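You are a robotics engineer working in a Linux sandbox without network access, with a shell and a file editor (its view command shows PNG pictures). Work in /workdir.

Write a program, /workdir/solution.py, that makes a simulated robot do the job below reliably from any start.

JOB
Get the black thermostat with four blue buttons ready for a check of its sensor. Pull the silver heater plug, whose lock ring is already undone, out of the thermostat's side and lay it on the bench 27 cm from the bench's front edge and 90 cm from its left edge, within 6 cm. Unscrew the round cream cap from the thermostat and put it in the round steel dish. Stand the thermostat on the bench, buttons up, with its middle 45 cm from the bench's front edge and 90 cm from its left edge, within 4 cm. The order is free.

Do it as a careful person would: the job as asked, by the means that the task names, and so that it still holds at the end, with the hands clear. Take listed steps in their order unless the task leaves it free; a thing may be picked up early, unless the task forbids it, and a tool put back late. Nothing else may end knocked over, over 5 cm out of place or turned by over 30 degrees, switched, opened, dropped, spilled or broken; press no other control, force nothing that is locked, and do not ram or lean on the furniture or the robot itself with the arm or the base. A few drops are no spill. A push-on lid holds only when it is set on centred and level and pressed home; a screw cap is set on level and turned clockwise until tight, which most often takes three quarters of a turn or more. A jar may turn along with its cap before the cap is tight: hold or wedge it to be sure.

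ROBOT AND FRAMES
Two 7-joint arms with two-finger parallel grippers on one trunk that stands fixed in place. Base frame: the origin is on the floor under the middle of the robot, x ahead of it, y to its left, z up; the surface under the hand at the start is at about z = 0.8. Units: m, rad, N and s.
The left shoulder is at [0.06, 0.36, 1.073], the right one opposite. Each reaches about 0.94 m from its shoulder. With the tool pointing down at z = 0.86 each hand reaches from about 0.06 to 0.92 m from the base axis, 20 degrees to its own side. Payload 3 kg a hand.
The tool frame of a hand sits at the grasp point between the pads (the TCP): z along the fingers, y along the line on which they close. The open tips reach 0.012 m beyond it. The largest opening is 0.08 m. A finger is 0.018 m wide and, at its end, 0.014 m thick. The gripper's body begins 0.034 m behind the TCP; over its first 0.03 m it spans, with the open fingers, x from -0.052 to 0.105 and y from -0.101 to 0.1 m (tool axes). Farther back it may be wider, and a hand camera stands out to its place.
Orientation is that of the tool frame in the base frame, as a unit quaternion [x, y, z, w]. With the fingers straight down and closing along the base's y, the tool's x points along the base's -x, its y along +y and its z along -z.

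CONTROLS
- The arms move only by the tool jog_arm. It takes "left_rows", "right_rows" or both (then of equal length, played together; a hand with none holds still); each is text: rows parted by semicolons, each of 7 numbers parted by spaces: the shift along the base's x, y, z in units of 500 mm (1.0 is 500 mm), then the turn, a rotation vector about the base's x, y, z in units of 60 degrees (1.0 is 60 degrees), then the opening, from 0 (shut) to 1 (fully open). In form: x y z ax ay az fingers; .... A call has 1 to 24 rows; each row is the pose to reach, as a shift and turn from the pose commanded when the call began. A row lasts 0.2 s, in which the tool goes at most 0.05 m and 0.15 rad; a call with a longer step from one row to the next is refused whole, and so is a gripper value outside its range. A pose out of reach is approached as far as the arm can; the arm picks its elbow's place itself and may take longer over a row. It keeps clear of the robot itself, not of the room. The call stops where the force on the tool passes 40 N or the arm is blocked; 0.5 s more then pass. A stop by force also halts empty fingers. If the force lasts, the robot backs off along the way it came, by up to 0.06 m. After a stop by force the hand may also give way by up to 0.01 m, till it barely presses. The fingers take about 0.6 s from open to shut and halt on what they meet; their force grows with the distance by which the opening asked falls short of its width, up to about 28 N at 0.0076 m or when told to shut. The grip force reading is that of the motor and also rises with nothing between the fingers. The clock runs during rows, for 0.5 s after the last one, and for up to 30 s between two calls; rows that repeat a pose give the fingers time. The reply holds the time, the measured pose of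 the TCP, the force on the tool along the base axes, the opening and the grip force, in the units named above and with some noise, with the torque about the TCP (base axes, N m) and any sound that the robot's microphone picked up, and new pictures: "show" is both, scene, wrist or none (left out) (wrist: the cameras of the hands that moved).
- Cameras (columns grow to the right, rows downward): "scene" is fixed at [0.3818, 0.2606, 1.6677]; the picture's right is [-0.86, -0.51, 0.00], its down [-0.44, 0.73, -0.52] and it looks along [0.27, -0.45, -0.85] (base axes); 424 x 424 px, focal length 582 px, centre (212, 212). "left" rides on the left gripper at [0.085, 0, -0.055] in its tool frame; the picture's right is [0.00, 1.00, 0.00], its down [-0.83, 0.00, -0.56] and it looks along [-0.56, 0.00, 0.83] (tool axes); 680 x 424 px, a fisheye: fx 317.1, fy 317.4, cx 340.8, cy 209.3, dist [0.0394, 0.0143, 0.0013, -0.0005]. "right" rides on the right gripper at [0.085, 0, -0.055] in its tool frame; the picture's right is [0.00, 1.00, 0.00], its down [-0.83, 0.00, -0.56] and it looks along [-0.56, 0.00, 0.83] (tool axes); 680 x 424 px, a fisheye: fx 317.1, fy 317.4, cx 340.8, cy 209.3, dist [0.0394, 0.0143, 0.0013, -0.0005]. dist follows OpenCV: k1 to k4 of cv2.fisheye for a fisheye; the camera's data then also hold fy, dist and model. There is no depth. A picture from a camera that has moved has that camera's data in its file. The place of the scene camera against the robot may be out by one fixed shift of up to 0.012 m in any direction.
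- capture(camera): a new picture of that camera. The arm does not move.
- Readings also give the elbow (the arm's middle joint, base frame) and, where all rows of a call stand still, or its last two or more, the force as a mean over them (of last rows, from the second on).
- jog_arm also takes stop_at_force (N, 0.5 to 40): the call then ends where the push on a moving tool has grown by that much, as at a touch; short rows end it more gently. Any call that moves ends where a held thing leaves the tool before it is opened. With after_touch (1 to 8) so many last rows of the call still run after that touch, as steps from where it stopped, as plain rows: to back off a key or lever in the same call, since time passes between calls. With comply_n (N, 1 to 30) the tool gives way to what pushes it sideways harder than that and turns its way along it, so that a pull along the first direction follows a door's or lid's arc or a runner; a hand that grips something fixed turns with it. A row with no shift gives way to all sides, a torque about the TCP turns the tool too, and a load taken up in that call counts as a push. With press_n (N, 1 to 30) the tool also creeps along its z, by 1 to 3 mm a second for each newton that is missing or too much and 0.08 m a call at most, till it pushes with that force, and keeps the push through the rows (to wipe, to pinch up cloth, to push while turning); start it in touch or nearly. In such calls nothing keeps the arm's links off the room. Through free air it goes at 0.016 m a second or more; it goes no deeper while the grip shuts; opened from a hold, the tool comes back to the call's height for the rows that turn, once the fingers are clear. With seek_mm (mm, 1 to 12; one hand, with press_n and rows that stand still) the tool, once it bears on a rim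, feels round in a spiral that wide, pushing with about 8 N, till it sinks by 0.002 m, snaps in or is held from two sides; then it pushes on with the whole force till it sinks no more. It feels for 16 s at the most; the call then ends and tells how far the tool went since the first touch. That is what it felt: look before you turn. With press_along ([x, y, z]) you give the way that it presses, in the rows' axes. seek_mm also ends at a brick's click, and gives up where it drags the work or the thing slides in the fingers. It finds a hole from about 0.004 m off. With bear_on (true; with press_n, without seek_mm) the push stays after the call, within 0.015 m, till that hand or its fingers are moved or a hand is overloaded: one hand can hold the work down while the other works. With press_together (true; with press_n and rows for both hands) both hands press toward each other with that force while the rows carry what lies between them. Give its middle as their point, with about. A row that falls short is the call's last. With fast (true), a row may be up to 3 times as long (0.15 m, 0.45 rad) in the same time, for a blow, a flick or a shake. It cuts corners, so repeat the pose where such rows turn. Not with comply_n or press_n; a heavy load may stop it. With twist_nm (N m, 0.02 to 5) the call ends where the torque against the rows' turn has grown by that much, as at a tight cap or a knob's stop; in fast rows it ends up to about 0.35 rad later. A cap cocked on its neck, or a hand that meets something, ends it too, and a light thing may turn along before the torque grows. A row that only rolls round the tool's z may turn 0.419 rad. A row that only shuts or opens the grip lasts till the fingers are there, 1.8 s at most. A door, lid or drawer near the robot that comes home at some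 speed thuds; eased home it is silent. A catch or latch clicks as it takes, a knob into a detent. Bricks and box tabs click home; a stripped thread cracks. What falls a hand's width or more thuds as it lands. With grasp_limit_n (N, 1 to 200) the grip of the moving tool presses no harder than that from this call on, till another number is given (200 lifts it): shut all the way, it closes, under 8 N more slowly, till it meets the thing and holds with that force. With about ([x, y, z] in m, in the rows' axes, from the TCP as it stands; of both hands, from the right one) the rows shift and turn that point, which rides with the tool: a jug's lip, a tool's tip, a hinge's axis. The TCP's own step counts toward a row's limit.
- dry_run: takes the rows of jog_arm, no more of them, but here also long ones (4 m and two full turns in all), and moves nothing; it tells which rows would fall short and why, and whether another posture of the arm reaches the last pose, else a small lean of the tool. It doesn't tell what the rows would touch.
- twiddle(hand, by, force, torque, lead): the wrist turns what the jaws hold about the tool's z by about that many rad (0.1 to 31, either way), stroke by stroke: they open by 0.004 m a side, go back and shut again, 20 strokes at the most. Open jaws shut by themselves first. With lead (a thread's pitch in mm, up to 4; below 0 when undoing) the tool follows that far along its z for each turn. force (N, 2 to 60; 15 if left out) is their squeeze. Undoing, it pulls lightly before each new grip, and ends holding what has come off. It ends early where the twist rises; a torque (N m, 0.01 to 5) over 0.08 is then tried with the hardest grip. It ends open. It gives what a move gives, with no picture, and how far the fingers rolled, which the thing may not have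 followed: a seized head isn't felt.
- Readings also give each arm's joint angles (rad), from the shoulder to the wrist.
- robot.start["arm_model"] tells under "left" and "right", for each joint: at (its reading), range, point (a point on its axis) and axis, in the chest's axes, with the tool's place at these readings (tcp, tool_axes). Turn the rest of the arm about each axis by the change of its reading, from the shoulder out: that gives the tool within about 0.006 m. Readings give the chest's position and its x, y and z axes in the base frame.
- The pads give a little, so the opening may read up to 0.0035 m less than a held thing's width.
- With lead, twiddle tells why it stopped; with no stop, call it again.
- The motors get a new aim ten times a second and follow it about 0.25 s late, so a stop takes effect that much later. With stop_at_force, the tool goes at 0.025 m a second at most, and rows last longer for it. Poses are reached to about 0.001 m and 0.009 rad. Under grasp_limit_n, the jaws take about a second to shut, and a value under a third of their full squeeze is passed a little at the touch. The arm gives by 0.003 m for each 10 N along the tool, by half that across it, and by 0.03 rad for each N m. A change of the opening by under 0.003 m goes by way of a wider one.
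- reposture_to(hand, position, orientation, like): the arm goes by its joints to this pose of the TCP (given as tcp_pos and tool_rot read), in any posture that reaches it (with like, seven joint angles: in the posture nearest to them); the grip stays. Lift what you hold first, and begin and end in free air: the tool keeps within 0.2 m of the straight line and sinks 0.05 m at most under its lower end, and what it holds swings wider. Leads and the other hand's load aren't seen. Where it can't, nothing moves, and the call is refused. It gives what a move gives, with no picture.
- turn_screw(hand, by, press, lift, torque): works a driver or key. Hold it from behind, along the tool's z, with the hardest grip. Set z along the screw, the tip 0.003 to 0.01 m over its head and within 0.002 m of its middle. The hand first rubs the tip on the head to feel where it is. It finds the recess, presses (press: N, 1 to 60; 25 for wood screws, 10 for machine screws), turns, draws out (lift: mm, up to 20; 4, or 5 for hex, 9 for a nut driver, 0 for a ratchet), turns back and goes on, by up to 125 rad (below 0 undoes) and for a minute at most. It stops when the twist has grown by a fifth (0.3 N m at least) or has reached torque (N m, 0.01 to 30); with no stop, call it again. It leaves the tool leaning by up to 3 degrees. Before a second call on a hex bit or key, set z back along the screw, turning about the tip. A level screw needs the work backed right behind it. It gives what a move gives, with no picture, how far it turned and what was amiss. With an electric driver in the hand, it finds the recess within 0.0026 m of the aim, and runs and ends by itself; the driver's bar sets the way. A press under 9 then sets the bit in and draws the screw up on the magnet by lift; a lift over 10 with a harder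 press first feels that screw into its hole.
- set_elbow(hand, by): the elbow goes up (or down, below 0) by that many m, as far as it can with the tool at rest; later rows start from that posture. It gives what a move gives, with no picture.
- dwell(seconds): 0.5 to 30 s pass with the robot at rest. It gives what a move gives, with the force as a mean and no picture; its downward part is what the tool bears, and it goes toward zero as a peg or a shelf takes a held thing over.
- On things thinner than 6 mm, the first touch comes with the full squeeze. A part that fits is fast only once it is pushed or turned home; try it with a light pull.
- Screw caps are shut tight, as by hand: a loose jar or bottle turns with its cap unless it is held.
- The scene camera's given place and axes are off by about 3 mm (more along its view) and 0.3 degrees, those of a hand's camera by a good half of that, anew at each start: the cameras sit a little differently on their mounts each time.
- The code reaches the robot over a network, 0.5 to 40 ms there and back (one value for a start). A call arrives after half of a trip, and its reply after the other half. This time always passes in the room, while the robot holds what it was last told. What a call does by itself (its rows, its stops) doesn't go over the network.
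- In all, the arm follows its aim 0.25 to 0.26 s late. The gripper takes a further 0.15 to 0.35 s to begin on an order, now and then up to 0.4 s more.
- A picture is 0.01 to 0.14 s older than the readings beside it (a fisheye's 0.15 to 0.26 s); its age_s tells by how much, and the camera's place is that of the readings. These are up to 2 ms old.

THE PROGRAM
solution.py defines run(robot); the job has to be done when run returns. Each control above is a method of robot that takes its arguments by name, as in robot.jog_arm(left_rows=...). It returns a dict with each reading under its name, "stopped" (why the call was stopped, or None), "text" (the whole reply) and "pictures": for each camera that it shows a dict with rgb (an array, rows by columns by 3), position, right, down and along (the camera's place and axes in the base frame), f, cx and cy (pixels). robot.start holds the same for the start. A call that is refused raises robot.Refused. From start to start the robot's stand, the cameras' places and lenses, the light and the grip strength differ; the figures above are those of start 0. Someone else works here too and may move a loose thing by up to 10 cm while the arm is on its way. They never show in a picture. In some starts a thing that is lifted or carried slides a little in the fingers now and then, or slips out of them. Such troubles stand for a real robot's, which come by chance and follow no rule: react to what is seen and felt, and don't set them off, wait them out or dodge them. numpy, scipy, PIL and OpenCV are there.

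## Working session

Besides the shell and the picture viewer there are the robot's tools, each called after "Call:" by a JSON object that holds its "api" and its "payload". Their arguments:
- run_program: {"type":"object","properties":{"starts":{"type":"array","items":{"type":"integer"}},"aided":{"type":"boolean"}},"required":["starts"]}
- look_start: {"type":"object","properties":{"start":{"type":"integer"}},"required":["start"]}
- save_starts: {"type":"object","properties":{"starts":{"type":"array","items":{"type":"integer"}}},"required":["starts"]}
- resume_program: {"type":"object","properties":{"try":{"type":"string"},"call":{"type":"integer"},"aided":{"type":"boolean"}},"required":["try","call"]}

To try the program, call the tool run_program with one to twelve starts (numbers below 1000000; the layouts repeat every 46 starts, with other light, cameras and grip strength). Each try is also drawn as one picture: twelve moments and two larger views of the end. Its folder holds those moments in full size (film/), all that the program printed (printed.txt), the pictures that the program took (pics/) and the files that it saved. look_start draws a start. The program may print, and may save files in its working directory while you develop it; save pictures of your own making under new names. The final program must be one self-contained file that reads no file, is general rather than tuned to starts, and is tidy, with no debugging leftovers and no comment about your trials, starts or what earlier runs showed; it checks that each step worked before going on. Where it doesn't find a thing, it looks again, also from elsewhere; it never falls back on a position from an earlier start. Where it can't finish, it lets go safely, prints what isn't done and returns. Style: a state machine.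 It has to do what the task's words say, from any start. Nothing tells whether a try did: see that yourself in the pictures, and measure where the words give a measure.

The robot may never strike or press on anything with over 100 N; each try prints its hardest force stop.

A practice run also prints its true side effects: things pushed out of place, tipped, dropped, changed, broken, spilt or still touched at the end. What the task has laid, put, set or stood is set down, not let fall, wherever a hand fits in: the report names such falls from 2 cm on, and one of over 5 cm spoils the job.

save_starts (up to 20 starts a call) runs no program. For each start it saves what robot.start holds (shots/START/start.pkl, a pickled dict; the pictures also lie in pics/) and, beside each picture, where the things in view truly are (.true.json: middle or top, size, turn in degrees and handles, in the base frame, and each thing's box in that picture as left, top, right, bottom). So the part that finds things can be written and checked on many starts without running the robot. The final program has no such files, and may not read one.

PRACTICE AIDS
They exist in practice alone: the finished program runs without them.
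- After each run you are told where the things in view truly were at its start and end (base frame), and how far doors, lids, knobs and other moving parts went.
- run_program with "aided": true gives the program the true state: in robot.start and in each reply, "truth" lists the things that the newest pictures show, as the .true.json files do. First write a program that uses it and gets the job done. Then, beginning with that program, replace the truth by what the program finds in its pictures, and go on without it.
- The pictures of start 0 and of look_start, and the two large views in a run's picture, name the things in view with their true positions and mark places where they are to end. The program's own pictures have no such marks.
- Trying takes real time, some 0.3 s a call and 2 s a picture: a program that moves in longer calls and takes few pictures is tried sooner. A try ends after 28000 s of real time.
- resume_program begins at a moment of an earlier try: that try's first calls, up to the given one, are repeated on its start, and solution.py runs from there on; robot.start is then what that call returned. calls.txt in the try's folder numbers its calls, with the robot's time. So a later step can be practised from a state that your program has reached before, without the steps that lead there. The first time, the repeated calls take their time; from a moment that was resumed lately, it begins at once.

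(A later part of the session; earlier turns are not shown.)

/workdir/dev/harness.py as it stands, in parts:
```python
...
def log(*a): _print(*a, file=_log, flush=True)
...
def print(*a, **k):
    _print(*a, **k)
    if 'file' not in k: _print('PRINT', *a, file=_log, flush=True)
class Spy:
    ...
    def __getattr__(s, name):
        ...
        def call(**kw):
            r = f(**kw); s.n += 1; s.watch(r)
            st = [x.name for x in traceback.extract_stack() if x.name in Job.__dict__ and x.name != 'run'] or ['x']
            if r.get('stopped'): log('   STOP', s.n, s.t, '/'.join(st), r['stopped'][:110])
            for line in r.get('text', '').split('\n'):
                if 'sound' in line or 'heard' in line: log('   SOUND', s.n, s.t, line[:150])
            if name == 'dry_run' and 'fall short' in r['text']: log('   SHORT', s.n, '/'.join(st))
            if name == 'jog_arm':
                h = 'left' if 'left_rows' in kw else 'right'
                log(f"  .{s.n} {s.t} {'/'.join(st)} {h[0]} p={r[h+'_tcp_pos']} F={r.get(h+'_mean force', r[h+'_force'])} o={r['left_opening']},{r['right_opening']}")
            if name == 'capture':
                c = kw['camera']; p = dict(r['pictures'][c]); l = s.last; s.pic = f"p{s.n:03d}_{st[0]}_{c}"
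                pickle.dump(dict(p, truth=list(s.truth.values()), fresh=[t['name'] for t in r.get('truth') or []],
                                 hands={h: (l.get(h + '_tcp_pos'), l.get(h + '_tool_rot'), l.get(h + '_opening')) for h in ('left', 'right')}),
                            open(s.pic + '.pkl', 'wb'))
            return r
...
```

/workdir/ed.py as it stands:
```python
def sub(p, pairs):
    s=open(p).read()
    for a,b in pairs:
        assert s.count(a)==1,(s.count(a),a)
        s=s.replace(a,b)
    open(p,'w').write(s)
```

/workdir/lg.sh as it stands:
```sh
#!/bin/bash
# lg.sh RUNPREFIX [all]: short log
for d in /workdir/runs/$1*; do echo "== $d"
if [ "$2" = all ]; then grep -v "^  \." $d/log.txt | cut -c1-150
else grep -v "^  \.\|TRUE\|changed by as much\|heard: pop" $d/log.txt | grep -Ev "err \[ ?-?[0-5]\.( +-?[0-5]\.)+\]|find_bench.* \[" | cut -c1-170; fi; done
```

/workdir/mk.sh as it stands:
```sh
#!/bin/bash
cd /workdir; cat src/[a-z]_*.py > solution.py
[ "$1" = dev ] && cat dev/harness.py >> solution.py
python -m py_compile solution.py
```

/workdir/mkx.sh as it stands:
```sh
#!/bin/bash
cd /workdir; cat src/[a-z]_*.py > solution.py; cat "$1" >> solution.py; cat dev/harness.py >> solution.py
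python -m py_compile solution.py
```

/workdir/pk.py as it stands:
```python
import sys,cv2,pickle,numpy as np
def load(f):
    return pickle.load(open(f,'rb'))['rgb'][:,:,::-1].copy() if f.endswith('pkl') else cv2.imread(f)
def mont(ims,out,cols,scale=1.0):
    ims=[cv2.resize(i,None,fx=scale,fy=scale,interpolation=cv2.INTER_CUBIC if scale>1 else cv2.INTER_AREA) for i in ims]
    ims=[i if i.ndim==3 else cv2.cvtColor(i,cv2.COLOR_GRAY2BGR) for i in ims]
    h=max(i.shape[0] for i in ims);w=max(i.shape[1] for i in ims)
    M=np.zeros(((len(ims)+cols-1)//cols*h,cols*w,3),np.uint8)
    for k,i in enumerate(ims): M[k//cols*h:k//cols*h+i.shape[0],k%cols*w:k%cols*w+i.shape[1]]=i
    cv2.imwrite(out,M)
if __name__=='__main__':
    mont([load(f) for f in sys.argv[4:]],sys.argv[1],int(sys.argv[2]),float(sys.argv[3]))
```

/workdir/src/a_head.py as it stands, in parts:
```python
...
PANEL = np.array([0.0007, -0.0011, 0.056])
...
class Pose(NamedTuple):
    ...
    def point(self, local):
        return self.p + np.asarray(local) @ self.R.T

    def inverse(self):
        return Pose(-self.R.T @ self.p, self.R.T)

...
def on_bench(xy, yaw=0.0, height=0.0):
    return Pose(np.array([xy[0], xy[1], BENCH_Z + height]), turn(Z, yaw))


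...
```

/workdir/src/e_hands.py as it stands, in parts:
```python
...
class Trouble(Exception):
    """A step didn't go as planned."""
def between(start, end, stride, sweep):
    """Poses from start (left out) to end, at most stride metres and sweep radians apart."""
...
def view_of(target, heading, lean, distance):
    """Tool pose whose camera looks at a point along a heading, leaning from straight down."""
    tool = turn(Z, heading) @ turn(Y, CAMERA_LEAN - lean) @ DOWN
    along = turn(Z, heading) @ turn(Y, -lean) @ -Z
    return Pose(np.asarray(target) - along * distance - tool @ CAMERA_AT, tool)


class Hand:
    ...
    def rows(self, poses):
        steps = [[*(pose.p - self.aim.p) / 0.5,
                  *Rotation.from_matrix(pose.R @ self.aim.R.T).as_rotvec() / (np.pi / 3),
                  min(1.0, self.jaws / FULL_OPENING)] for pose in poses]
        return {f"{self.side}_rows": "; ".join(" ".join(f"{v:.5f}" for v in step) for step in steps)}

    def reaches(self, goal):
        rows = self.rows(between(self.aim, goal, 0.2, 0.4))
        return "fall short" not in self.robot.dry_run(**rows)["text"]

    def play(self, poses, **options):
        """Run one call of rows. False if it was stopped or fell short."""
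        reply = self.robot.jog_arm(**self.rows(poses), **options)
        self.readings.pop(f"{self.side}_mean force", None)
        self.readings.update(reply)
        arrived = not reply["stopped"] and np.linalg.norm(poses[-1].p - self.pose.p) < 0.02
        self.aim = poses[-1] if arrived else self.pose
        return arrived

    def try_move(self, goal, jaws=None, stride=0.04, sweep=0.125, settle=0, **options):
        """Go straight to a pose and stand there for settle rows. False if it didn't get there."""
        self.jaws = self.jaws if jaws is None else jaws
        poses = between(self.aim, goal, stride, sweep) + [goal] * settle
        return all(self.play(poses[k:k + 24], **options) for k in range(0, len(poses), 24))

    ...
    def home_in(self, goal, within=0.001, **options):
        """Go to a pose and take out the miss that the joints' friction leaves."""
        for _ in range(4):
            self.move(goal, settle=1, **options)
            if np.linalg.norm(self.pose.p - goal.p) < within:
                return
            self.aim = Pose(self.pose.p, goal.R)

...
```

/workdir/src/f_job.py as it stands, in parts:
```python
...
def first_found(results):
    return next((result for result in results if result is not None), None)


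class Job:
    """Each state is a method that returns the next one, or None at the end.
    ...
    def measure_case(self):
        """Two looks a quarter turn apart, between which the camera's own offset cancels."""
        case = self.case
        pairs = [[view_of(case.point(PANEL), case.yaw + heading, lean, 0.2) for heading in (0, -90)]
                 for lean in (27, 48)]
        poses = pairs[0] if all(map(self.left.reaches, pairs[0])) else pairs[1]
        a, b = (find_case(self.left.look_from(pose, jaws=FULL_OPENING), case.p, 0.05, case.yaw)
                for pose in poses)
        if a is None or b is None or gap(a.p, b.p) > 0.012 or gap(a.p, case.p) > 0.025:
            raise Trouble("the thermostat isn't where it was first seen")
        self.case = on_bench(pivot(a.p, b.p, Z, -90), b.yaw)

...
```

```bash
cd /workdir && cat > dev/x7.py <<'E'

def run(robot):
    job = Job(robot); h = job.left
    case = on_bench((0.7784, 0.0454), -0.3)
    pose = view_of(case.point(PANEL), case.yaw - 90, 27, 0.2)
    print(h.robot.dry_run(**h.rows(between(h.aim, pose, 0.2, 0.4)))['text'][:400])
    print(h.robot.dry_run(**h.rows(between(h.aim, pose, 0.04, 0.125)))['text'][:400])
    h.try_move(pose, settle=3)
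    print(robot.last['text'][:500], robot.last['left_joint angles'], [k for k in robot.last])
    print([j['range'] for j in robot.start['arm_model']['left']['joints']] if 'arm_model' in robot.start and 'joints' in robot.start['arm_model']['left'] else '')
E
./mkx.sh dev/x7.py
```

```text
(no output)
```

Call:
{"api": "resume_program", "payload": {"try": "046_start28", "call": 13, "aided": true}}

```text
start 28: the program ran to its end; ended at 17 s after 3 calls; force stops 0; side effects: none; picture: runs/047_start28/film.png
truly, at the start (base frame, m): heater plug middle [0.764, -0.013, 0.832], turned 104.0 degrees; sensor housing middle [0.812, 0.051, 0.829], slid to 0.0 (shut 0.0, open 0.0); thermostat middle [0.77, 0.05, 0.828], turned -90.0 degrees; nut middle [0.548, 0.268, 0.818], turned -70.0 degrees; nut middle [0.558, 0.236, 0.818], turned -40.0 degrees; steel parts dish middle [0.54, 0.25, 0.821], turned -90.0 degrees; nut middle [0.522, 0.242, 0.818], turned -90.0 degrees; heater lead middle [0.745, 0.122, 0.805]; warming plate middle [0.815, 0.41, 0.808], turned -90.0 degrees; capacitor middle [0.9, 0.265, 0.807], turned -60.0 degrees; sensor cap middle [0.825, 0.051, 0.829], turned -90.0 degrees; terminal block middle [0.92, 0.295, 0.805], turned -78.0 degrees; heater lock ring middle [0.764, -0.002, 0.832], turned to 360.0 degrees (shut 0.0, open 360.0); fan lock ring middle [0.715, -0.225, 0.808], turned to 360.0 degrees (shut 0.0, open 360.0); fan plug middle [0.716, -0.236, 0.807], turned 11.0 degrees; supply lead middle [0.829, -0.009, 0.807]
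truly, at the end (base frame, m): heater plug middle [0.764, -0.013, 0.832], turned 104.0 degrees; sensor housing middle [0.812, 0.051, 0.829], slid to 0.0 (shut 0.0, open 0.0); thermostat middle [0.77, 0.05, 0.828], turned -90.0 degrees; power button middle [0.763, 0.023, 0.855], slid to -0.0 (shut 0.0, open 0.001); down arrow button middle [0.763, 0.075, 0.855], slid to -0.0 (shut 0.0, open 0.001); settings button middle [0.778, 0.023, 0.855], slid to -0.0 (shut 0.0, open 0.001); up arrow button middle [0.778, 0.075, 0.855], slid to -0.0 (shut 0.0, open 0.001); heater lock ring middle [0.764, -0.002, 0.832], turned to 360.0 degrees (shut 0.0, open 360.0); sensor cap middle [0.825, 0.051, 0.829], turned -90.0 degrees; heater lead middle [0.745, 0.122, 0.805]; supply lead middle [0.829, -0.009, 0.807]; unit button middle [0.965, -0.12, 0.858], slid to -0.0 (shut 0.0, open 0.002); room thermometer middle [0.971, -0.121, 0.829], turned -102.0 degrees; capacitor middle [0.9, 0.265, 0.807], turned -60.0 degrees; socket switch middle [1.027, 0.15, 0.835], turned to 12.0 degrees (shut -12.0, open 12.0); power adapter middle [1.013, 0.21, 0.843], turned -90.0 degrees
truly, parts that move: sensor housing slides from 0 (shut) to 0 (open) mm: 0 at the start, 0 to 0 on the way, 0 at the end; heater lock ring turns from 0 (shut) to 360 (open) degrees: 360 at the start, 360 to 360 on the way, 360 at the end; fan lock ring turns from 0 (shut) to 360 (open) degrees: 360 at the start, 360 to 360 on the way, 360 at the end; unit button slides from 0 (shut) to 2 (open) mm: -0 at the start, -0 to -0 on the way, -0 at the end; socket switch turns from -12 (shut) to 12 (open) degrees: 12 at the start, 12 to 12 on the way, 12 at the end; power button slides from 0 (shut) to 1 (open) mm: -0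 at the start, -0 to -0 on the way, -0 at the end; settings button slides from 0 (shut) to 1 (open) mm: -0 at the start, -0 to -0 on the way, -0 at the end; down arrow button slides from 0 (shut) to 1 (open) mm: -0 at the start, -0 to -0 on the way, -0 at the end
left hand would fall short: row 1, 2, 3 (row 1: the arm is stretched; short by 0.002 m and 0.07 rad; another posture of the arm reaches the last pose)
left hand would fall short: row 4, 5, 7 (row 4: the arm is stretched; short by 0.003 m and 0.122 rad; another posture of the arm reaches the last pose)
time: 17.4
left_tcp_pos: [0.7658, 0.0479, 0.9686]
left_tool_rot: [0.154, 0.986, 0.01, -0.062]
left_force: [-0.2, 0.3, -0.3]
left_moment: [-0.04, 0.0, 0.01]
left_opening: 0.0801
left_grasp_force: 0.0
left_joint angles: [0.394, 1.143, 0.065, 0.497, -0.045, 1.627, 0.117]
left_elbow: [0.3552, 0.2342, 1.1291]
left hand out of reach, approached as far as the arm can: row 3 (row 3: the arm is stretched; short by 0.003 m and 0.052 rad)
right_tcp_pos: [0.4513, -0.3503, 1.1206]
right_tool_rot: [0.0, 0.985 [0.394, 1.143, 0.065, 0.497, -0.045, 1.627, 0.117] ['stopped', 'text', 'time', 'left_tcp_pos', 'left_tool_rot', 'left_force', 'left_moment', 'left_opening', 'left_grasp_force', 'left_joint angles', 'left_elbow', 'right_tcp_pos', 'right_tool_rot', 'right_force', 'right_moment', 'right_opening', 'right_grasp_force', 'right_joint angles', 'right_elbow', 'chest position', 'chest axes', 'taken', 'truth', 'pictures', 'arm_model', 'left hand would fall short', 'left hand out of reach, approached as far as the arm can', "left joints allow a turn about the tool's z of"]
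```

```bash
cd /workdir && awk '/put_cap/{f=1} f' runs/046_start23/log.txt | grep -v "SOUND" | cut -c1-130 | head -26; grep -h "STOP" runs/046_start2[45]/log.txt | cut -c1-200 | head -3; python pk.py v/a.png 2 1 runs/046_start23/p0*_put_cap_right.pkl runs/046_start23/p*_check_cap_right.pkl
```

```text
  .82 131.1 put_cap/look_into_dish r p=[0.5534, -0.123, 0.8693] F=[0.5, 0.9, -1.1] o=0.0802,0.0452
      TRUE 134.9 sensor cap [0.586, 0.209, 0.874] -74.0 30
  .84 134.9 put_cap/look_into_dish r p=[0.5822, 0.2131, 0.8756] F=[-0.06, 0.36, -0.03] o=0.0802,0.0451
   find_dish p085_put_cap_right [0.5375 0.2495 0.8   ]  err [-3. -1.]
      TRUE 136.8 sensor cap [0.518, 0.269, 0.87] -74.0 30
  .87 136.8 put_cap r p=[0.5135, 0.2728, 0.8717] F=[-0.22, 0.33, -0.14] o=0.0802,0.0451
   find_dish p088_put_cap_right [0.5375 0.251  0.8   ]  err [-3.  1.]
      TRUE 137.8 sensor cap [0.521, 0.266, 0.842] -75.0 32
  .89 137.8 put_cap r p=[0.5135, 0.2734, 0.8459] F=[0.4, 0.1, 0.5] o=0.0802,0.0451
  .90 139.0 put_cap/set_cap_down r p=[0.5138, 0.2734, 0.8462] F=[-0.08, -0.21, -0.08] o=0.0802,0.0456
      TRUE 140.2 sensor cap [0.521, 0.265, 0.829] -71.0 5
  .91 140.2 put_cap/set_cap_down r p=[0.5143, 0.2725, 0.831] F=[-1.0, 0.4, 1.6] o=0.0802,0.0456
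      TRUE 141.3 sensor cap [0.518, 0.266, 0.826] -70.0 13
  .92 141.3 put_cap/set_cap_down r p=[0.5147, 0.2723, 0.8302] F=[0.53, 0.41, 1.75] o=0.0802,0.0593
  .93 142.2 put_cap/set_cap_down r p=[0.5141, 0.2723, 0.8524] F=[-1.1, -0.1, 0.4] o=0.0802,0.0593
  .94 146.7 put_cap/set_cap_down r p=[0.5143, 0.2723, 0.8524] F=[-0.06, 0.02, -0.08] o=0.0802,0.0
  .95 147.4 put_cap/set_cap_down r p=[0.5138, 0.2726, 0.8792] F=[-0.2, 0.2, -0.2] o=0.0802,0.0
   SHORT 96 check_cap
   SHORT 97 check_cap
  .99 150.3 check_cap r p=[0.4909, 0.2692, 0.9211] F=[0.12, -0.33, 0.06] o=0.0802,0.0799
   find_dish p100_check_cap_right [0.533 0.251 0.8  ]  err [-5.  1.]
   find_loose_cap p100_check_cap_right [0.5229 0.2657 0.8215]  err [ 5. -0.]
  .101 151.5 check_cap r p=[0.4977, 0.2714, 1.0298] F=[0.2, 0.9, 0.0] o=0.0802,0.0799
  .102 156.1 check_cap r p=[0.4515, -0.3506, 1.1203] F=[1.0, 0.3, 0.1] o=0.0802,0.0799
   find_case p103_grip_case_scene [0.7656 0.0463 0.8   ] -0.2 err [-4. -6.]
  .106 161.3 grip_case/measure_case l p=[0.7509, 0.0442, 0.9708] F=[0.1, -0.22, -0.02] o=0.0802,0.0799
   STOP 125 191.8 lay_plug stopped in row 1 (right hand): the force on the tool changed by as much as was asked; the commanded pose now l
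   STOP 76 120.3 bring_case/clear/set_case_down stopped in row 1 (left hand): the force on the tool changed by as much as was asked; the commanded pose now li
```

View /workdir/v/a.png

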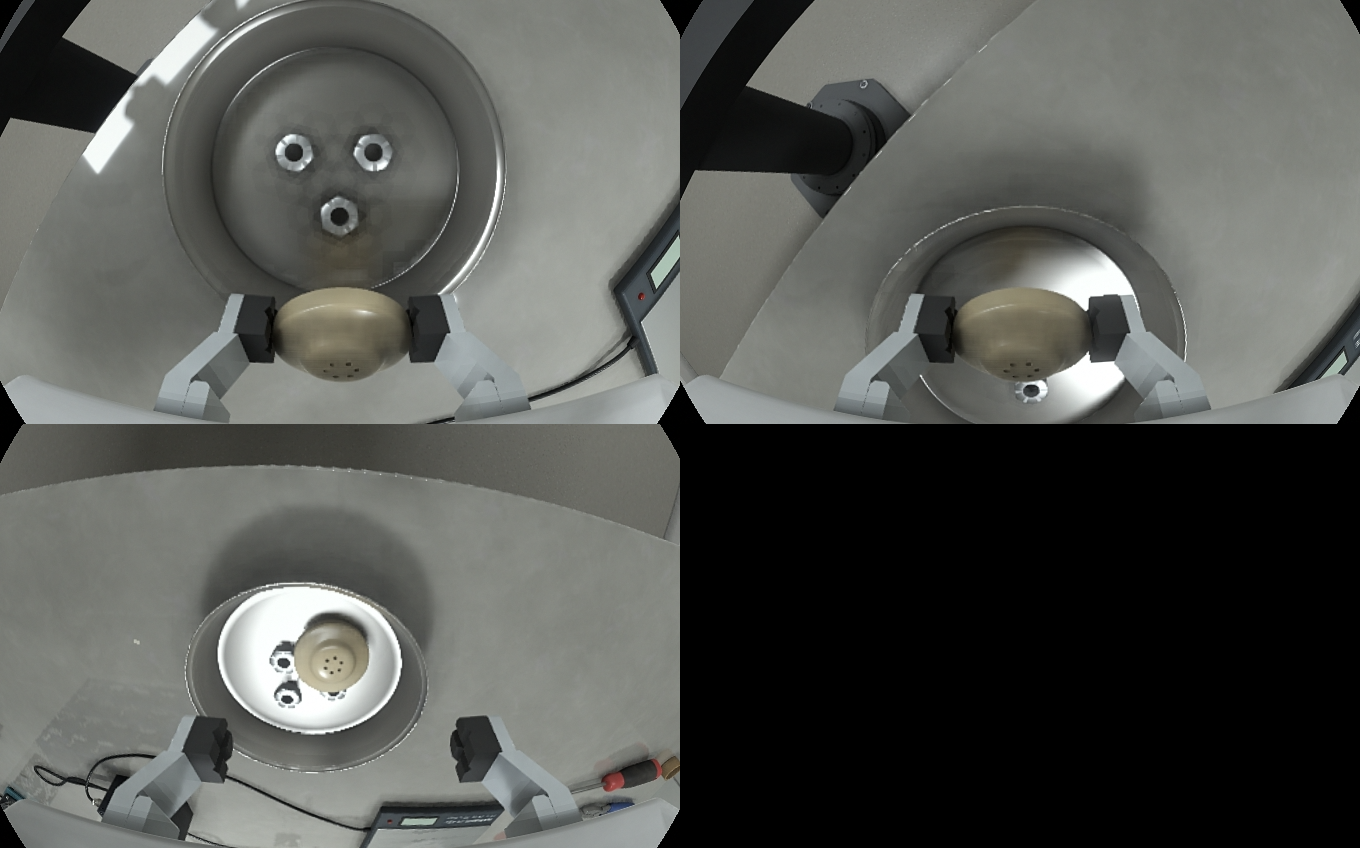

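```bash
cd /workdir && python - <<'E'
from ed import sub
sub('src/e_hands.py', [
('''    def reaches(self, goal):
        rows = self.rows(between(self.aim, goal, 0.2, 0.4))
        return "fall short" not in self.robot.dry_run(**rows)["text"]
''', '''    def reaches(self, *goals):
        """Whether the tool can go straight from here through these poses."""
        poses = [pose for a, b in pairwise((self.aim, *goals)) for pose in between(a, b, 0.2, 0.4)]
        return "fall short" not in self.robot.dry_run(**self.rows(poses))["text"]
'''),
('''        arrived = not reply["stopped"] and np.linalg.norm(poses[-1].p - self.pose.p) < 0.02
''', '''        miss = poses[-1].inverse() @ self.pose
        arrived = (not reply["stopped"] and "out of reach" not in reply["text"]
                   and np.linalg.norm(miss.p) < 0.02 and Rotation.from_matrix(miss.R).magnitude() < 0.1)
'''),
('''            if np.linalg.norm(self.pose.p - goal.p) < within:
''', '''            if np.linalg.norm(self.force) > 5:
                raise Trouble(f"the {self.side} hand has met something")
            if np.linalg.norm(self.pose.p - goal.p) < within:
'''),
])
sub('src/f_job.py', [
('''        pairs = [[view_of(case.point(PANEL), case.yaw + heading, lean, 0.2) for heading in (0, -90)]
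                 for lean in (27, 48)]
        poses = pairs[0] if all(map(self.left.reaches, pairs[0])) else pairs[1]
''', '''        pairs = ([view_of(case.point(PANEL), case.yaw + heading, lean, 0.2) for heading in (0, -90)]
                 for lean in (36, 48, 58, 25))
        poses = first_found(pair for pair in pairs if self.left.reaches(*pair))
        if poses is None:
            raise Trouble("the thermostat is out of the left hand's reach")
'''),
])
sub('dev/harness.py', [('''            if name == 'dry_run' and''', '''            if 'out of reach' in r.get('text', '') and name == 'jog_arm': log('   OUT', s.n, '/'.join(st), [l for l in r['text'].split('\\n') if 'out of reach' in l][0][:140])
            if name == 'dry_run' and''')])
E
./mk.sh dev
```

```text
(no output)
```

Call:
{"api": "run_program", "payload": {"starts": [28,30,31,32,33,34,35,36], "aided": true}}

```text
start 28: the program ran to its end; ended at 220 s after 145 calls; force stops 0; side effects: none; picture: runs/048_start28/film.png
truly, at the start (base frame, m): heater plug middle [0.764, -0.013, 0.832], turned 104.0 degrees; sensor housing middle [0.812, 0.051, 0.829], slid to 0.0 (shut 0.0, open 0.0); thermostat middle [0.77, 0.05, 0.828], turned -90.0 degrees; nut middle [0.548, 0.268, 0.818], turned -70.0 degrees; nut middle [0.558, 0.236, 0.818], turned -40.0 degrees; steel parts dish middle [0.54, 0.25, 0.821], turned -90.0 degrees; nut middle [0.522, 0.242, 0.818], turned -90.0 degrees; heater lead middle [0.745, 0.122, 0.805]; warming plate middle [0.815, 0.41, 0.808], turned -90.0 degrees; capacitor middle [0.9, 0.265, 0.807], turned -60.0 degrees; sensor cap middle [0.825, 0.051, 0.829], turned -90.0 degrees; terminal block middle [0.92, 0.295, 0.805], turned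 -78.0 degrees; heater lock ring middle [0.764, -0.002, 0.832], turned to 360.0 degrees (shut 0.0, open 360.0); fan lock ring middle [0.715, -0.225, 0.808], turned to 360.0 degrees (shut 0.0, open 360.0); fan plug middle [0.716, -0.236, 0.807], turned 11.0 degrees; supply lead middle [0.829, -0.009, 0.807]
truly, at the end (base frame, m): heater plug middle [0.687, -0.001, 0.808], turned 169.0 degrees; sensor housing middle [0.899, 0.009, 0.829], slid to 0.0 (shut 0.0, open 0.0); thermostat middle [0.86, -0.006, 0.828], turned -70.0 degrees; work bench top [0.8, 0.05, 0.8], turned -90.0 degrees; cross screwdriver middle [0.72, 0.65, 0.815], turned -78.0 degrees; fan plug middle [0.716, -0.236, 0.807], turned 11.0 degrees; fan lock ring middle [0.715, -0.225, 0.808], turned to 360.0 degrees (shut 0.0, open 360.0); sensor cap middle [0.515, 0.276, 0.822], turned -69.0 degrees; nut middle [0.548, 0.268, 0.818], turned -70.0 degrees
truly, parts that move: sensor housing slides from 0 (shut) to 0 (open) mm: 0 at the start, 0 to 0 on the way, 0 at the end; heater lock ring turns from 0 (shut) to 360 (open) degrees: 360 at the start, 360 to 360 on the way, 360 at the end; fan lock ring turns from 0 (shut) to 360 (open) degrees: 360 at the start, 360 to 360 on the way, 360 at the end; unit button slides from 0 (shut) to 2 (open) mm: -0 at the start, -0 to -0 on the way, -0 at the end; power button slides from 0 (shut) to 1 (open) mm: -0 at the start, -0 to -0 on the way, -0 at the end; down arrow button slides from 0 (shut) to 1 (open) mm: -0 at the start, -0 to -0 on the way, -0 at the end; settings button slides from 0 (shut) to 1 (open) mm: -0 at the start, -0 to -0 on the way, -0 at the end; up arrow button slides from 0 (shut) to 1 (open) mm: -0 at the start, -0 to -0 on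 the way, -0 at the end
Done: the cap is in the dish; the plug and the thermostat are at their places.

start 30: the program ran to its end; ended at 332 s after 216 calls; force stops 0; side effects: none; picture: runs/048_start30/film.png
truly, at the start (base frame, m): heater plug middle [0.664, -0.013, 0.832], turned 104.0 degrees; sensor housing middle [0.712, 0.051, 0.829], slid to 0.0 (shut 0.0, open 0.0); thermostat middle [0.67, 0.05, 0.828], turned -90.0 degrees; fan lock ring middle [0.615, -0.225, 0.808], turned to 360.0 degrees (shut 0.0, open 360.0); fan plug middle [0.616, -0.236, 0.807], turned 11.0 degrees; nut middle [0.458, 0.236, 0.818], turned -40.0 degrees; nut middle [0.448, 0.268, 0.818], turned -70.0 degrees; steel parts dish middle [0.44, 0.25, 0.821], turned -90.0 degrees; nut middle [0.422, 0.242, 0.818], turned -90.0 degrees; heater lead middle [0.645, 0.122, 0.805]; warming plate middle [0.715, 0.41, 0.808], turned -90.0 degrees; heater lock ring middle [0.664, -0.002, 0.832], turned to 360.0 degrees (shut 0.0, open 360.0); capacitor middle [0.8, 0.265, 0.807], turned -60.0 degrees; terminal block middle [0.82, 0.295, 0.805], turned -78.0 degrees; sensor cap middle [0.725, 0.051, 0.829], turned -90.0 degrees; supply lead middle [0.729, -0.009, 0.807]
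truly, at the end (base frame, m): heater plug middle [0.584, 0.002, 0.807], turned 167.0 degrees; sensor housing middle [0.797, 0.01, 0.832], slid to 0.0 (shut 0.0, open 0.0); thermostat middle [0.758, -0.006, 0.83], turned -70.0 degrees; work bench top [0.7, 0.05, 0.8], turned -90.0 degrees; cross screwdriver middle [0.62, 0.65, 0.815], turned -78.0 degrees; fan plug middle [0.616, -0.236, 0.807], turned 11.0 degrees; fan lock ring middle [0.615, -0.225, 0.808], turned to 360.0 degrees (shut 0.0, open 360.0); sensor cap middle [0.41, 0.272, 0.822], turned -99.0 degrees; fan lead middle [0.732, -0.432, 0.802]; nut middle [0.448, 0.268, 0.818], turned -70.0 degrees; pencil middle [0.68, -0.562, 0.804], turned -4.0 degrees; warming plate middle [0.714, 0.407, 0.808], turned -91.0 degrees; steel parts dish middle [0.44, 0.25, 0.821], turned -90.0 degrees
truly, parts that move: sensor housing slides from 0 (shut) to 0 (open) mm: 0 at the start, 0 to 0 on the way, 0 at the end; fan lock ring turns from 0 (shut) to 360 (open) degrees: 360 at the start, 360 to 360 on the way, 360 at the end; heater lock ring turns from 0 (shut) to 360 (open) degrees: 360 at the start, 360 to 360 on the way, 360 at the end; unit button slides from 0 (shut) to 2 (open) mm: -0 at the start, -0 to -0 on the way, -0 at the end; power button slides from 0 (shut) to 1 (open) mm: -0 at the start, -0 to -0 on the way, -0 at the end; down arrow button slides from 0 (shut) to 1 (open) mm: -0 at the start, -0 to -0 on the way, -0 at the end; settings button slides from 0 (shut) to 1 (open) mm: -0 at the start, -0 to -0 on the way, -0 at the end; up arrow button slides from 0 (shut) to 1 (open) mm: -0 at the start, -0 to -0 on the way, -0 at the end
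unscrew: the right hand didn't get there: stopped in row 3 (right hand): the held thing left the tool
check_cap: the cap isn't to be seen in the dish or on the bench
Done: the cap is in the dish; the plug and the thermostat are at their places.

start 31: the program ran to its end; ended at 224 s after 146 calls; force stops 0; side effects: none; picture: runs/048_start31/film.png
truly, at the start (base frame, m): heater plug middle [0.714, -0.063, 0.832], turned 104.0 degrees; sensor housing middle [0.762, 0.001, 0.829], slid to 0.0 (shut 0.0, open 0.0); thermostat middle [0.72, 0.0, 0.828], turned -90.0 degrees; nut middle [0.498, 0.218, 0.818], turned -70.0 degrees; nut middle [0.472, 0.192, 0.818], turned -90.0 degrees; nut middle [0.508, 0.186, 0.818], turned -40.0 degrees; steel parts dish middle [0.49, 0.2, 0.821], turned -90.0 degrees; fan lock ring middle [0.665, -0.275, 0.808], turned to 360.0 degrees (shut 0.0, open 360.0); fan plug middle [0.666, -0.286, 0.807], turned 11.0 degrees; heater lock ring middle [0.714, -0.052, 0.832], turned to 360.0 degrees (shut 0.0, open 360.0); heater lead middle [0.695, 0.072, 0.805]; supply lead middle [0.779, -0.059, 0.807]; sensor cap middle [0.775, 0.001, 0.829], turned -90.0 degrees; warming plate middle [0.765, 0.36, 0.808], turned -90.0 degrees; unit button middle [0.915, -0.17, 0.858], slid to -0.0 (shut 0.0, open 0.002); room thermometer middle [0.921, -0.171, 0.829], turned -102.0 degrees
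truly, at the end (base frame, m): heater plug middle [0.633, -0.046, 0.807], turned 160.0 degrees; sensor housing middle [0.849, -0.038, 0.829], slid to 0.0 (shut 0.0, open 0.0); thermostat middle [0.811, -0.053, 0.828], turned -70.0 degrees; work bench top [0.75, 0.0, 0.8], turned -90.0 degrees; cross screwdriver middle [0.67, 0.6, 0.815], turned -78.0 degrees; fan plug middle [0.666, -0.286, 0.807], turned 11.0 degrees; fan lock ring middle [0.665, -0.275, 0.808], turned to 360.0 degrees (shut 0.0, open 360.0)
truly, parts that move: sensor housing slides from 0 (shut) to 0 (open) mm: 0 at the start, 0 to 0 on the way, 0 at the end; fan lock ring turns from 0 (shut) to 360 (open) degrees: 360 at the start, 360 to 360 on the way, 360 at the end; heater lock ring turns from 0 (shut) to 360 (open) degrees: 360 at the start, 360 to 360 on the way, 360 at the end; unit button slides from 0 (shut) to 2 (open) mm: -0 at the start, -0 to -0 on the way, -0 at the end; socket switch turns from -12 (shut) to 12 (open) degrees: 12 at the start, 12 to 12 on the way, 12 at the end; power button slides from 0 (shut) to 1 (open) mm: -0 at the start, -0 to -0 on the way, -0 at the end; down arrow button slides from 0 (shut) to 1 (open) mm: -0 at the start, -0 to -0 on the way, -0 at the end; settings button slides from 0 (shut) to 1 (open) mm: -0 at the start, -0 to -0 on the way, -0 at the end
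Done: the cap is in the dish; the plug and the thermostat are at their places.

start 32: the program ran to its end; ended at 256 s after 176 calls; force stops 0; side effects: none; picture: runs/048_start32/film.png
truly, at the start (base frame, m): heater plug middle [0.714, 0.037, 0.832], turned 104.0 degrees; sensor housing middle [0.762, 0.101, 0.829], slid to 0.0 (shut 0.0, open 0.0); thermostat middle [0.72, 0.1, 0.828], turned -90.0 degrees; fan lock ring middle [0.665, -0.175, 0.808], turned to 360.0 degrees (shut 0.0, open 360.0); fan plug middle [0.666, -0.186, 0.807], turned 11.0 degrees; nut middle [0.508, 0.286, 0.818], turned -40.0 degrees; nut middle [0.498, 0.318, 0.818], turned -70.0 degrees; heater lock ring middle [0.714, 0.048, 0.832], turned to 360.0 degrees (shut 0.0, open 360.0); steel parts dish middle [0.49, 0.3, 0.821], turned -90.0 degrees; nut middle [0.472, 0.292, 0.818], turned -90.0 degrees; heater lead middle [0.695, 0.172, 0.805]; unit button middle [0.915, -0.07, 0.858], slid to -0.0 (shut 0.0, open 0.002); supply lead middle [0.779, 0.041, 0.807]; room thermometer middle [0.921, -0.071, 0.829], turned -102.0 degrees; warming plate middle [0.765, 0.46, 0.808], turned -90.0 degrees; sensor cap middle [0.775, 0.101, 0.829], turned -90.0 degrees
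truly, at the end (base frame, m): heater plug middle [0.636, 0.062, 0.808], turned -175.0 degrees; sensor housing middle [0.847, 0.063, 0.829], slid to 0.0 (shut 0.0, open 0.0); thermostat middle [0.808, 0.048, 0.828], turned -70.0 degrees; work bench top [0.75, 0.1, 0.8], turned -90.0 degrees; sensor cap middle [0.459, 0.351, 0.822], turned -127.0 degrees; nut middle [0.49, 0.332, 0.818], turned -88.0 degrees; cross screwdriver middle [0.67, 0.7, 0.815], turned -78.0 degrees; nut middle [0.458, 0.315, 0.818], turned -107.0 degrees; steel parts dish middle [0.477, 0.319, 0.821], turned -107.0 degrees; nut middle [0.49, 0.299, 0.818], turned -58.0 degrees; fan plug middle [0.666, -0.186, 0.807], turned 11.0 degrees; fan lock ring middle [0.665, -0.175, 0.808], turned to 360.0 degrees (shut 0.0, open 360.0)
truly, parts that move: sensor housing slides from 0 (shut) to 0 (open) mm: 0 at the start, 0 to 0 on the way, 0 at the end; fan lock ring turns from 0 (shut) to 360 (open) degrees: 360 at the start, 360 to 360 on the way, 360 at the end; heater lock ring turns from 0 (shut) to 360 (open) degrees: 360 at the start, 360 to 360 on the way, 360 at the end; unit button slides from 0 (shut) to 2 (open) mm: -0 at the start, -0 to -0 on the way, -0 at the end; down arrow button slides from 0 (shut) to 1 (open) mm: -0 at the start, -0 to -0 on the way, -0 at the end; power button slides from 0 (shut) to 1 (open) mm: -0 at the start, -0 to -0 on the way, -0 at the end; up arrow button slides from 0 (shut) to 1 (open) mm: -0 at the start, -0 to -0 on the way, -0 at the end; settings button slides from 0 (shut) to 1 (open) mm: -0 at the start, -0 to -0 on the way, -0 at the end
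put_cap: the cap clings to a finger
put_cap: the cap clings to a finger
Done: the cap is in the dish; the plug and the thermostat are at their places.

start 33: the program ran to its end; ended at 217 s after 143 calls; force stops 0; side effects: none; picture: runs/048_start33/film.png
truly, at the start (base frame, m): heater plug middle [0.764, -0.013, 0.832], turned 104.0 degrees; sensor housing middle [0.812, 0.051, 0.829], slid to 0.0 (shut 0.0, open 0.0); thermostat middle [0.77, 0.05, 0.828], turned -90.0 degrees; nut middle [0.548, 0.268, 0.818], turned -70.0 degrees; nut middle [0.558, 0.236, 0.818], turned -40.0 degrees; steel parts dish middle [0.54, 0.25, 0.821], turned -90.0 degrees; nut middle [0.522, 0.242, 0.818], turned -90.0 degrees; fan lock ring middle [0.715, -0.225, 0.808], turned to 360.0 degrees (shut 0.0, open 360.0); fan plug middle [0.716, -0.236, 0.807], turned 11.0 degrees; warming plate middle [0.815, 0.41, 0.808], turned -90.0 degrees; heater lead middle [0.745, 0.122, 0.805]; heater lock ring middle [0.764, -0.002, 0.832], turned to 360.0 degrees (shut 0.0, open 360.0); capacitor middle [0.9, 0.265, 0.807], turned -60.0 degrees; terminal block middle [0.92, 0.295, 0.805], turned -78.0 degrees; sensor cap middle [0.825, 0.051, 0.829], turned -90.0 degrees; supply lead middle [0.829, -0.009, 0.807]
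truly, at the end (base frame, m): heater plug middle [0.688, 0.014, 0.808], turned -176.0 degrees; sensor housing middle [0.899, 0.015, 0.829], slid to 0.0 (shut 0.0, open 0.0); thermostat middle [0.86, 0.0, 0.828], turned -70.0 degrees; work bench top [0.8, 0.05, 0.8], turned -90.0 degrees; cross screwdriver middle [0.72, 0.65, 0.815], turned -78.0 degrees; fan plug middle [0.716, -0.236, 0.807], turned 11.0 degrees; fan lock ring middle [0.715, -0.225, 0.808], turned to 360.0 degrees (shut 0.0, open 360.0); sensor cap middle [0.509, 0.275, 0.822], turned -66.0 degrees; nut middle [0.544, 0.269, 0.818], turned -67.0 degrees
truly, parts that move: sensor housing slides from 0 (shut) to 0 (open) mm: 0 at the start, 0 to 0 on the way, 0 at the end; fan lock ring turns from 0 (shut) to 360 (open) degrees: 360 at the start, 360 to 360 on the way, 360 at the end; heater lock ring turns from 0 (shut) to 360 (open) degrees: 360 at the start, 360 to 360 on the way, 360 at the end; unit button slides from 0 (shut) to 2 (open) mm: -0 at the start, -0 to -0 on the way, -0 at the end; power button slides from 0 (shut) to 1 (open) mm: -0 at the start, -0 to -0 on the way, -0 at the end; settings button slides from 0 (shut) to 1 (open) mm: -0 at the start, -0 to -0 on the way, -0 at the end; down arrow button slides from 0 (shut) to 1 (open) mm: -0 at the start, -0 to -0 on the way, -0 at the end; up arrow button slides from 0 (shut) to 1 (open) mm: -0 at the start, -0 to -0 on the way, -0 at the end
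Done: the cap is in the dish; the plug and the thermostat are at their places.

start 34: the program ran to its end; ended at 216 s after 141 calls; force stops 0; side effects: none; picture: runs/048_start34/film.png
truly, at the start (base frame, m): heater plug middle [0.714, -0.013, 0.832], turned 104.0 degrees; sensor housing middle [0.762, 0.051, 0.829], slid to 0.0 (shut 0.0, open 0.0); thermostat middle [0.72, 0.05, 0.828], turned -90.0 degrees; nut middle [0.498, 0.268, 0.818], turned -70.0 degrees; nut middle [0.508, 0.236, 0.818], turned -40.0 degrees; steel parts dish middle [0.49, 0.25, 0.821], turned -90.0 degrees; nut middle [0.472, 0.242, 0.818], turned -90.0 degrees; fan lock ring middle [0.665, -0.225, 0.808], turned to 360.0 degrees (shut 0.0, open 360.0); fan plug middle [0.666, -0.236, 0.807], turned 11.0 degrees; warming plate middle [0.765, 0.41, 0.808], turned -90.0 degrees; heater lead middle [0.695, 0.122, 0.805]; heater lock ring middle [0.714, -0.002, 0.832], turned to 360.0 degrees (shut 0.0, open 360.0); capacitor middle [0.85, 0.265, 0.807], turned -60.0 degrees; terminal block middle [0.87, 0.295, 0.805], turned -78.0 degrees; sensor cap middle [0.775, 0.051, 0.829], turned -90.0 degrees; supply lead middle [0.779, -0.009, 0.807]
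truly, at the end (base frame, m): heater plug middle [0.641, 0.004, 0.807], turned 172.0 degrees; sensor housing middle [0.849, 0.014, 0.829], slid to 0.0 (shut 0.0, open 0.0); thermostat middle [0.81, -0.001, 0.828], turned -70.0 degrees; work bench top [0.75, 0.05, 0.8], turned -90.0 degrees; cross screwdriver middle [0.67, 0.65, 0.815], turned -78.0 degrees; fan plug middle [0.666, -0.236, 0.807], turned 11.0 degrees; fan lock ring middle [0.665, -0.225, 0.808], turned to 360.0 degrees (shut 0.0, open 360.0); sensor cap middle [0.458, 0.276, 0.822], turned -87.0 degrees; nut middle [0.494, 0.269, 0.818], turned -66.0 degrees
truly, parts that move: sensor housing slides from 0 (shut) to 0 (open) mm: 0 at the start, 0 to 0 on the way, 0 at the end; fan lock ring turns from 0 (shut) to 360 (open) degrees: 360 at the start, 360 to 360 on the way, 360 at the end; heater lock ring turns from 0 (shut) to 360 (open) degrees: 360 at the start, 360 to 360 on the way, 360 at the end; unit button slides from 0 (shut) to 2 (open) mm: -0 at the start, -0 to -0 on the way, -0 at the end; power button slides from 0 (shut) to 1 (open) mm: -0 at the start, -0 to -0 on the way, -0 at the end; down arrow button slides from 0 (shut) to 1 (open) mm: -0 at the start, -0 to -0 on the way, -0 at the end; settings button slides from 0 (shut) to 1 (open) mm: -0 at the start, -0 to -0 on the way, -0 at the end; up arrow button slides from 0 (shut) to 1 (open) mm: -0 at the start, -0 to -0 on the way, -0 at the end
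Done: the cap is in the dish; the plug and the thermostat are at their places.

start 35: the program ran to its end; ended at 214 s after 136 calls; force stops 0; side effects: none; picture: runs/048_start35/film.png
truly, at the start (base frame, m): heater plug middle [0.714, -0.063, 0.832], turned 104.0 degrees; sensor housing middle [0.762, 0.001, 0.829], slid to 0.0 (shut 0.0, open 0.0); thermostat middle [0.72, 0.0, 0.828], turned -90.0 degrees; nut middle [0.508, 0.186, 0.818], turned -40.0 degrees; nut middle [0.498, 0.218, 0.818], turned -70.0 degrees; nut middle [0.472, 0.192, 0.818], turned -90.0 degrees; steel parts dish middle [0.49, 0.2, 0.821], turned -90.0 degrees; heater lead middle [0.695, 0.072, 0.805]; fan lock ring middle [0.665, -0.275, 0.808], turned to 360.0 degrees (shut 0.0, open 360.0); fan plug middle [0.666, -0.286, 0.807], turned 11.0 degrees; heater lock ring middle [0.714, -0.052, 0.832], turned to 360.0 degrees (shut 0.0, open 360.0); sensor cap middle [0.775, 0.001, 0.829], turned -90.0 degrees; warming plate middle [0.765, 0.36, 0.808], turned -90.0 degrees; capacitor middle [0.85, 0.215, 0.807], turned -60.0 degrees; fan lead middle [0.782, -0.482, 0.802]; supply lead middle [0.779, -0.059, 0.807]
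truly, at the end (base frame, m): heater plug middle [0.637, -0.024, 0.807], turned -162.0 degrees; sensor housing middle [0.847, -0.034, 0.829], slid to 0.0 (shut 0.0, open 0.0); thermostat middle [0.808, -0.049, 0.828], turned -70.0 degrees; work bench top [0.75, 0.0, 0.8], turned -90.0 degrees; cross screwdriver middle [0.67, 0.6, 0.815], turned -78.0 degrees; fan plug middle [0.666, -0.286, 0.807], turned 11.0 degrees; fan lock ring middle [0.665, -0.275, 0.808], turned to 360.0 degrees (shut 0.0, open 360.0)
truly, parts that move: sensor housing slides from 0 (shut) to 0 (open) mm: 0 at the start, 0 to 0 on the way, 0 at the end; fan lock ring turns from 0 (shut) to 360 (open) degrees: 360 at the start, 360 to 360 on the way, 360 at the end; heater lock ring turns from 0 (shut) to 360 (open) degrees: 360 at the start, 358.1 to 360 on the way, 358.1 at the end; unit button slides from 0 (shut) to 2 (open) mm: -0 at the start, -0 to -0 on the way, -0 at the end; socket switch turns from -12 (shut) to 12 (open) degrees: 12 at the start, 12 to 12 on the way, 12 at the end; down arrow button slides from 0 (shut) to 1 (open) mm: -0 at the start, -0 to -0 on the way, -0 at the end; power button slides from 0 (shut) to 1 (open) mm: -0 at the start, -0 to -0 on the way, -0 at the end; up arrow button slides from 0 (shut) to 1 (open) mm: -0 at the start, -0 to -0 on the way, -0 at the end
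Done: the cap is in the dish; the plug and the thermostat are at their places.

start 36: the program ran to its end; ended at 251 s after 167 calls; force stops 0; side effects: none; picture: runs/048_start36/film.png
truly, at the start (base frame, m): heater plug middle [0.714, 0.037, 0.832], turned 104.0 degrees; sensor housing middle [0.762, 0.101, 0.829], slid to 0.0 (shut 0.0, open 0.0); thermostat middle [0.72, 0.1, 0.828], turned -90.0 degrees; fan lock ring middle [0.665, -0.175, 0.808], turned to 360.0 degrees (shut 0.0, open 360.0); fan plug middle [0.666, -0.186, 0.807], turned 11.0 degrees; nut middle [0.508, 0.286, 0.818], turned -40.0 degrees; nut middle [0.472, 0.292, 0.818], turned -90.0 degrees; nut middle [0.498, 0.318, 0.818], turned -70.0 degrees; steel parts dish middle [0.49, 0.3, 0.821], turned -90.0 degrees; heater lead middle [0.695, 0.172, 0.805]; heater lock ring middle [0.714, 0.048, 0.832], turned to 360.0 degrees (shut 0.0, open 360.0); sensor cap middle [0.775, 0.101, 0.829], turned -90.0 degrees; fan lead middle [0.782, -0.382, 0.802]; supply lead middle [0.779, 0.041, 0.807]
truly, at the end (base frame, m): heater plug middle [0.632, 0.057, 0.808], turned -178.0 degrees; sensor housing middle [0.845, 0.063, 0.829], slid to 0.0 (shut 0.0, open 0.0); thermostat middle [0.806, 0.047, 0.828], turned -70.0 degrees; work bench top [0.75, 0.1, 0.8], turned -90.0 degrees; sensor cap middle [0.462, 0.326, 0.822], turned -63.0 degrees; cross screwdriver middle [0.67, 0.7, 0.815], turned -78.0 degrees; nut middle [0.497, 0.319, 0.818], turned -68.0 degrees; fan plug middle [0.666, -0.186, 0.807], turned 11.0 degrees; steel parts dish middle [0.489, 0.301, 0.821], turned -88.0 degrees; nut middle [0.471, 0.292, 0.818], turned -88.0 degrees; fan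 lock ring middle [0.665, -0.175, 0.808], turned to 360.0 degrees (shut 0.0, open 360.0); nut middle [0.507, 0.287, 0.818], turned -38.0 degrees; pencil middle [0.73, -0.512, 0.804], turned -4.0 degrees
truly, parts that move: sensor housing slides from 0 (shut) to 0 (open) mm: 0 at the start, 0 to 0 on the way, 0 at the end; fan lock ring turns from 0 (shut) to 360 (open) degrees: 360 at the start, 360 to 360 on the way, 360 at the end; heater lock ring turns from 0 (shut) to 360 (open) degrees: 360 at the start, 359.1 to 360 on the way, 359.1 at the end; unit button slides from 0 (shut) to 2 (open) mm: -0 at the start, -0 to -0 on the way, -0 at the end; down arrow button slides from 0 (shut) to 1 (open) mm: -0 at the start, -0 to -0 on the way, -0 at the end; power button slides from 0 (shut) to 1 (open) mm: -0 at the start, -0 to -0 on the way, -0 at the end; up arrow button slides from 0 (shut) to 1 (open) mm: -0 at the start, -0 to -0 on the way, -0 at the end; settings button slides from 0 (shut) to 1 (open) mm: -0 at the start, -0 to -0 on the way, -0 at the end
present_cap: the thermostat has turned in the fingers
recover: the thermostat didn't come along
Done: the cap is in the dish; the plug and the thermostat are at their places.
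```

```bash
cd /workdir; ./lg.sh 048 | grep -v "SHORT.*check_cap\|PRINT Done" | cut -c1-160
```

```text
== /workdir/runs/048_start28
   find_case p008_grip_case_scene [0.7787 0.0454 0.8   ] -0.3 err [ 9. -5.]
   find_case p104_grip_case_scene [0.7776 0.0373 0.8   ] -0.6 err [ 9. -5.]
   find_case p144_check_case_scene [ 0.8691 -0.0101  0.8   ] 19.8 err [ 9. -4.]
END ('mostat', [0.86, -0.006, 0.828], 0) ('r plug', [0.687, -0.001, 0.808], 92) ('or cap', [0.515, 0.276, 0.822], 0)
== /workdir/runs/048_start30
   find_dish p003_survey_left [0.434 0.248 0.8  ]  err [-6. -2.]
   find_case p008_grip_case_scene [0.6731 0.043  0.8   ] 0.0 err [ 3. -7.]
   find_case p016_grip_case_left [0.6689 0.0565 0.8   ] -0.1 err [-1.  6.]
   STOP 75 125.8 unscrew stopped in row 3 (right hand): the held thing left the tool; the commanded pose is now the measured one
PRINT unscrew: the right hand didn't get there: stopped in row 3 (right hand): the held thing left the tool
   find_dish p092_check_cap_right None  err 
   find_loose_cap p092_check_cap_right None  err 
   find_dish p095_check_cap_right None  err 
   find_loose_cap p095_check_cap_right None  err 
   find_dish p098_check_cap_right None  err 
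   find_loose_cap p098_check_cap_right None  err 
   find_dish p101_check_cap_right None  err 
   find_loose_cap p101_check_cap_right None  err 
   find_loose_cap p104_check_cap_right None  err 
   find_loose_cap p104_check_cap_right None  err 
   find_dish p107_check_cap_right None  err 
   find_loose_cap p107_check_cap_right None  err 
   find_dish p110_check_cap_right None  err 
   find_loose_cap p110_check_cap_right None  err 
   find_dish p113_check_cap_right [0.44   0.2435 0.8   ]  err [ 0. -7.]
   find_loose_cap p113_check_cap_right None  err 
   find_loose_cap p113_check_cap_right None  err 
PRINT check_cap: the cap isn't to be seen in the dish or on the bench
   find_case p116_grip_case_scene [0.6301 0.0548 0.8   ] 3.9 err [ 3. -7.]
   find_case p123_grip_case_left [0.6259 0.0682 0.8   ] 3.5 err [-1.  6.]
   find_case p174_grip_case_scene [0.6685 0.0381 0.8   ] -0.3 err [ 2. -7.]
   find_case p215_check_case_scene [ 0.7621 -0.0129  0.8   ] 20.8 err [ 4. -7.]
END ('mostat', [0.758, -0.006, 0.83], 2) ('r plug', [0.584, 0.002, 0.807], 92) ('or cap', [0.41, 0.272, 0.822], 0)
== /workdir/runs/048_start31
END ('mostat', [0.811, -0.053, 0.828], 0) ('r plug', [0.633, -0.046, 0.807], 92) ('or cap', [0.458, 0.228, 0.822], 0)
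== /workdir/runs/048_start32
   find_case p015_grip_case_left [0.7203 0.1056 0.8   ] -0.0 err [0. 6.]
PRINT put_cap: the cap clings to a finger
   find_dish p099_put_cap_right [0.485 0.308 0.8  ]  err [-5.  6.]
PRINT put_cap: the cap clings to a finger
   find_dish p112_put_cap_right [0.4775 0.3155 0.8   ]  err [-6.  5.]
   find_dish p115_put_cap_right [0.479  0.3185 0.8   ]  err [-4.  8.]
   find_dish p129_check_cap_right [0.47   0.3185 0.8   ]  err [-7. -1.]
   OUT 130 check_cap right hand out of reach, approached as far as the arm can: row 1 (row 1: the arm is stretched; short by 0.024 m and 0.0 rad)
   OUT 131 check_cap right hand out of reach, approached as far as the arm can: row 1 (row 1: the arm is stretched; short by 0.01 m and 0.0 rad)
END ('mostat', [0.808, 0.048, 0.828], 0) ('r plug', [0.636, 0.062, 0.808], 92) ('or cap', [0.459, 0.351, 0.822], 0)
== /workdir/runs/048_start33
   find_case p008_grip_case_scene [0.7742 0.0376 0.8   ] -0.2 err [  4. -12.]
   find_case p103_grip_case_scene [0.7744 0.0352 0.8   ] -0.0 err [  4. -13.]
   find_case p142_check_case_scene [ 0.8649 -0.0141  0.8   ] 19.5 err [  5. -14.]
END ('mostat', [0.86, 0.0, 0.828], 0) ('r plug', [0.688, 0.014, 0.808], 92) ('or cap', [0.509, 0.275, 0.822], 0)
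== /workdir/runs/048_start34
   find_case p016_grip_case_left [0.7199 0.056  0.8   ] 0.3 err [-0.  6.]
   OUT 96 check_cap right hand out of reach, approached as far as the arm can: row 3 (row 3: the arm is stretched; short by 0.012 m and 0.0 rad)
   find_case p140_check_case_scene [ 0.8098 -0.0068  0.8   ] 20.1 err [-0. -6.]
END ('mostat', [0.81, -0.001, 0.828], 0) ('r plug', [0.641, 0.004, 0.807], 92) ('or cap', [0.458, 0.276, 0.822], 0)
== /workdir/runs/048_start35
   find_dish p003_survey_left [0.485 0.206 0.8  ]  err [-5.  6.]
   find_case p016_grip_case_left [0.7222 0.0078 0.8   ] 0.0 err [2. 8.]
   find_case p104_grip_case_left [0.7201 0.0086 0.8   ] -0.1 err [2. 8.]
END ('mostat', [0.808, -0.049, 0.828], 0) ('r plug', [0.637, -0.024, 0.807], 92) ('or cap', [0.46, 0.226, 0.822], 0)
== /workdir/runs/048_start36
   find_dish p003_survey_left [0.4805 0.3005 0.8   ]  err [-10.   1.]
   find_case p015_grip_case_left [0.72   0.1083 0.8   ] 0.3 err [0. 8.]
PRINT present_cap: the thermostat has turned in the fingers
   STOP 24 36.8 recover/clear/set_case_down/level_case/carry_case stopped in row 11 (left hand): the held thing left the tool; the commanded pose is now the mea
PRINT recover: the thermostat didn't come along
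   find_case p037_grip_case_left [0.6374 0.0343 0.8   ] -68.9 err [8. 2.]
   OUT 124 check_cap right hand out of reach, approached as far as the arm can: row 3 (row 3: the arm is stretched; short by 0.024 m and 0.0 rad)
   find_case p133_grip_case_left [0.7158 0.1064 0.8   ] 0.4 err [-0.  8.]
   find_plug p163_check_plug_right [0.6341 0.0631 0.8065] 100.0 err [2. 6.]
END ('mostat', [0.806, 0.047, 0.828], 0) ('r plug', [0.632, 0.057, 0.808], 92) ('or cap', [0.462, 0.326, 0.822], 0)
```

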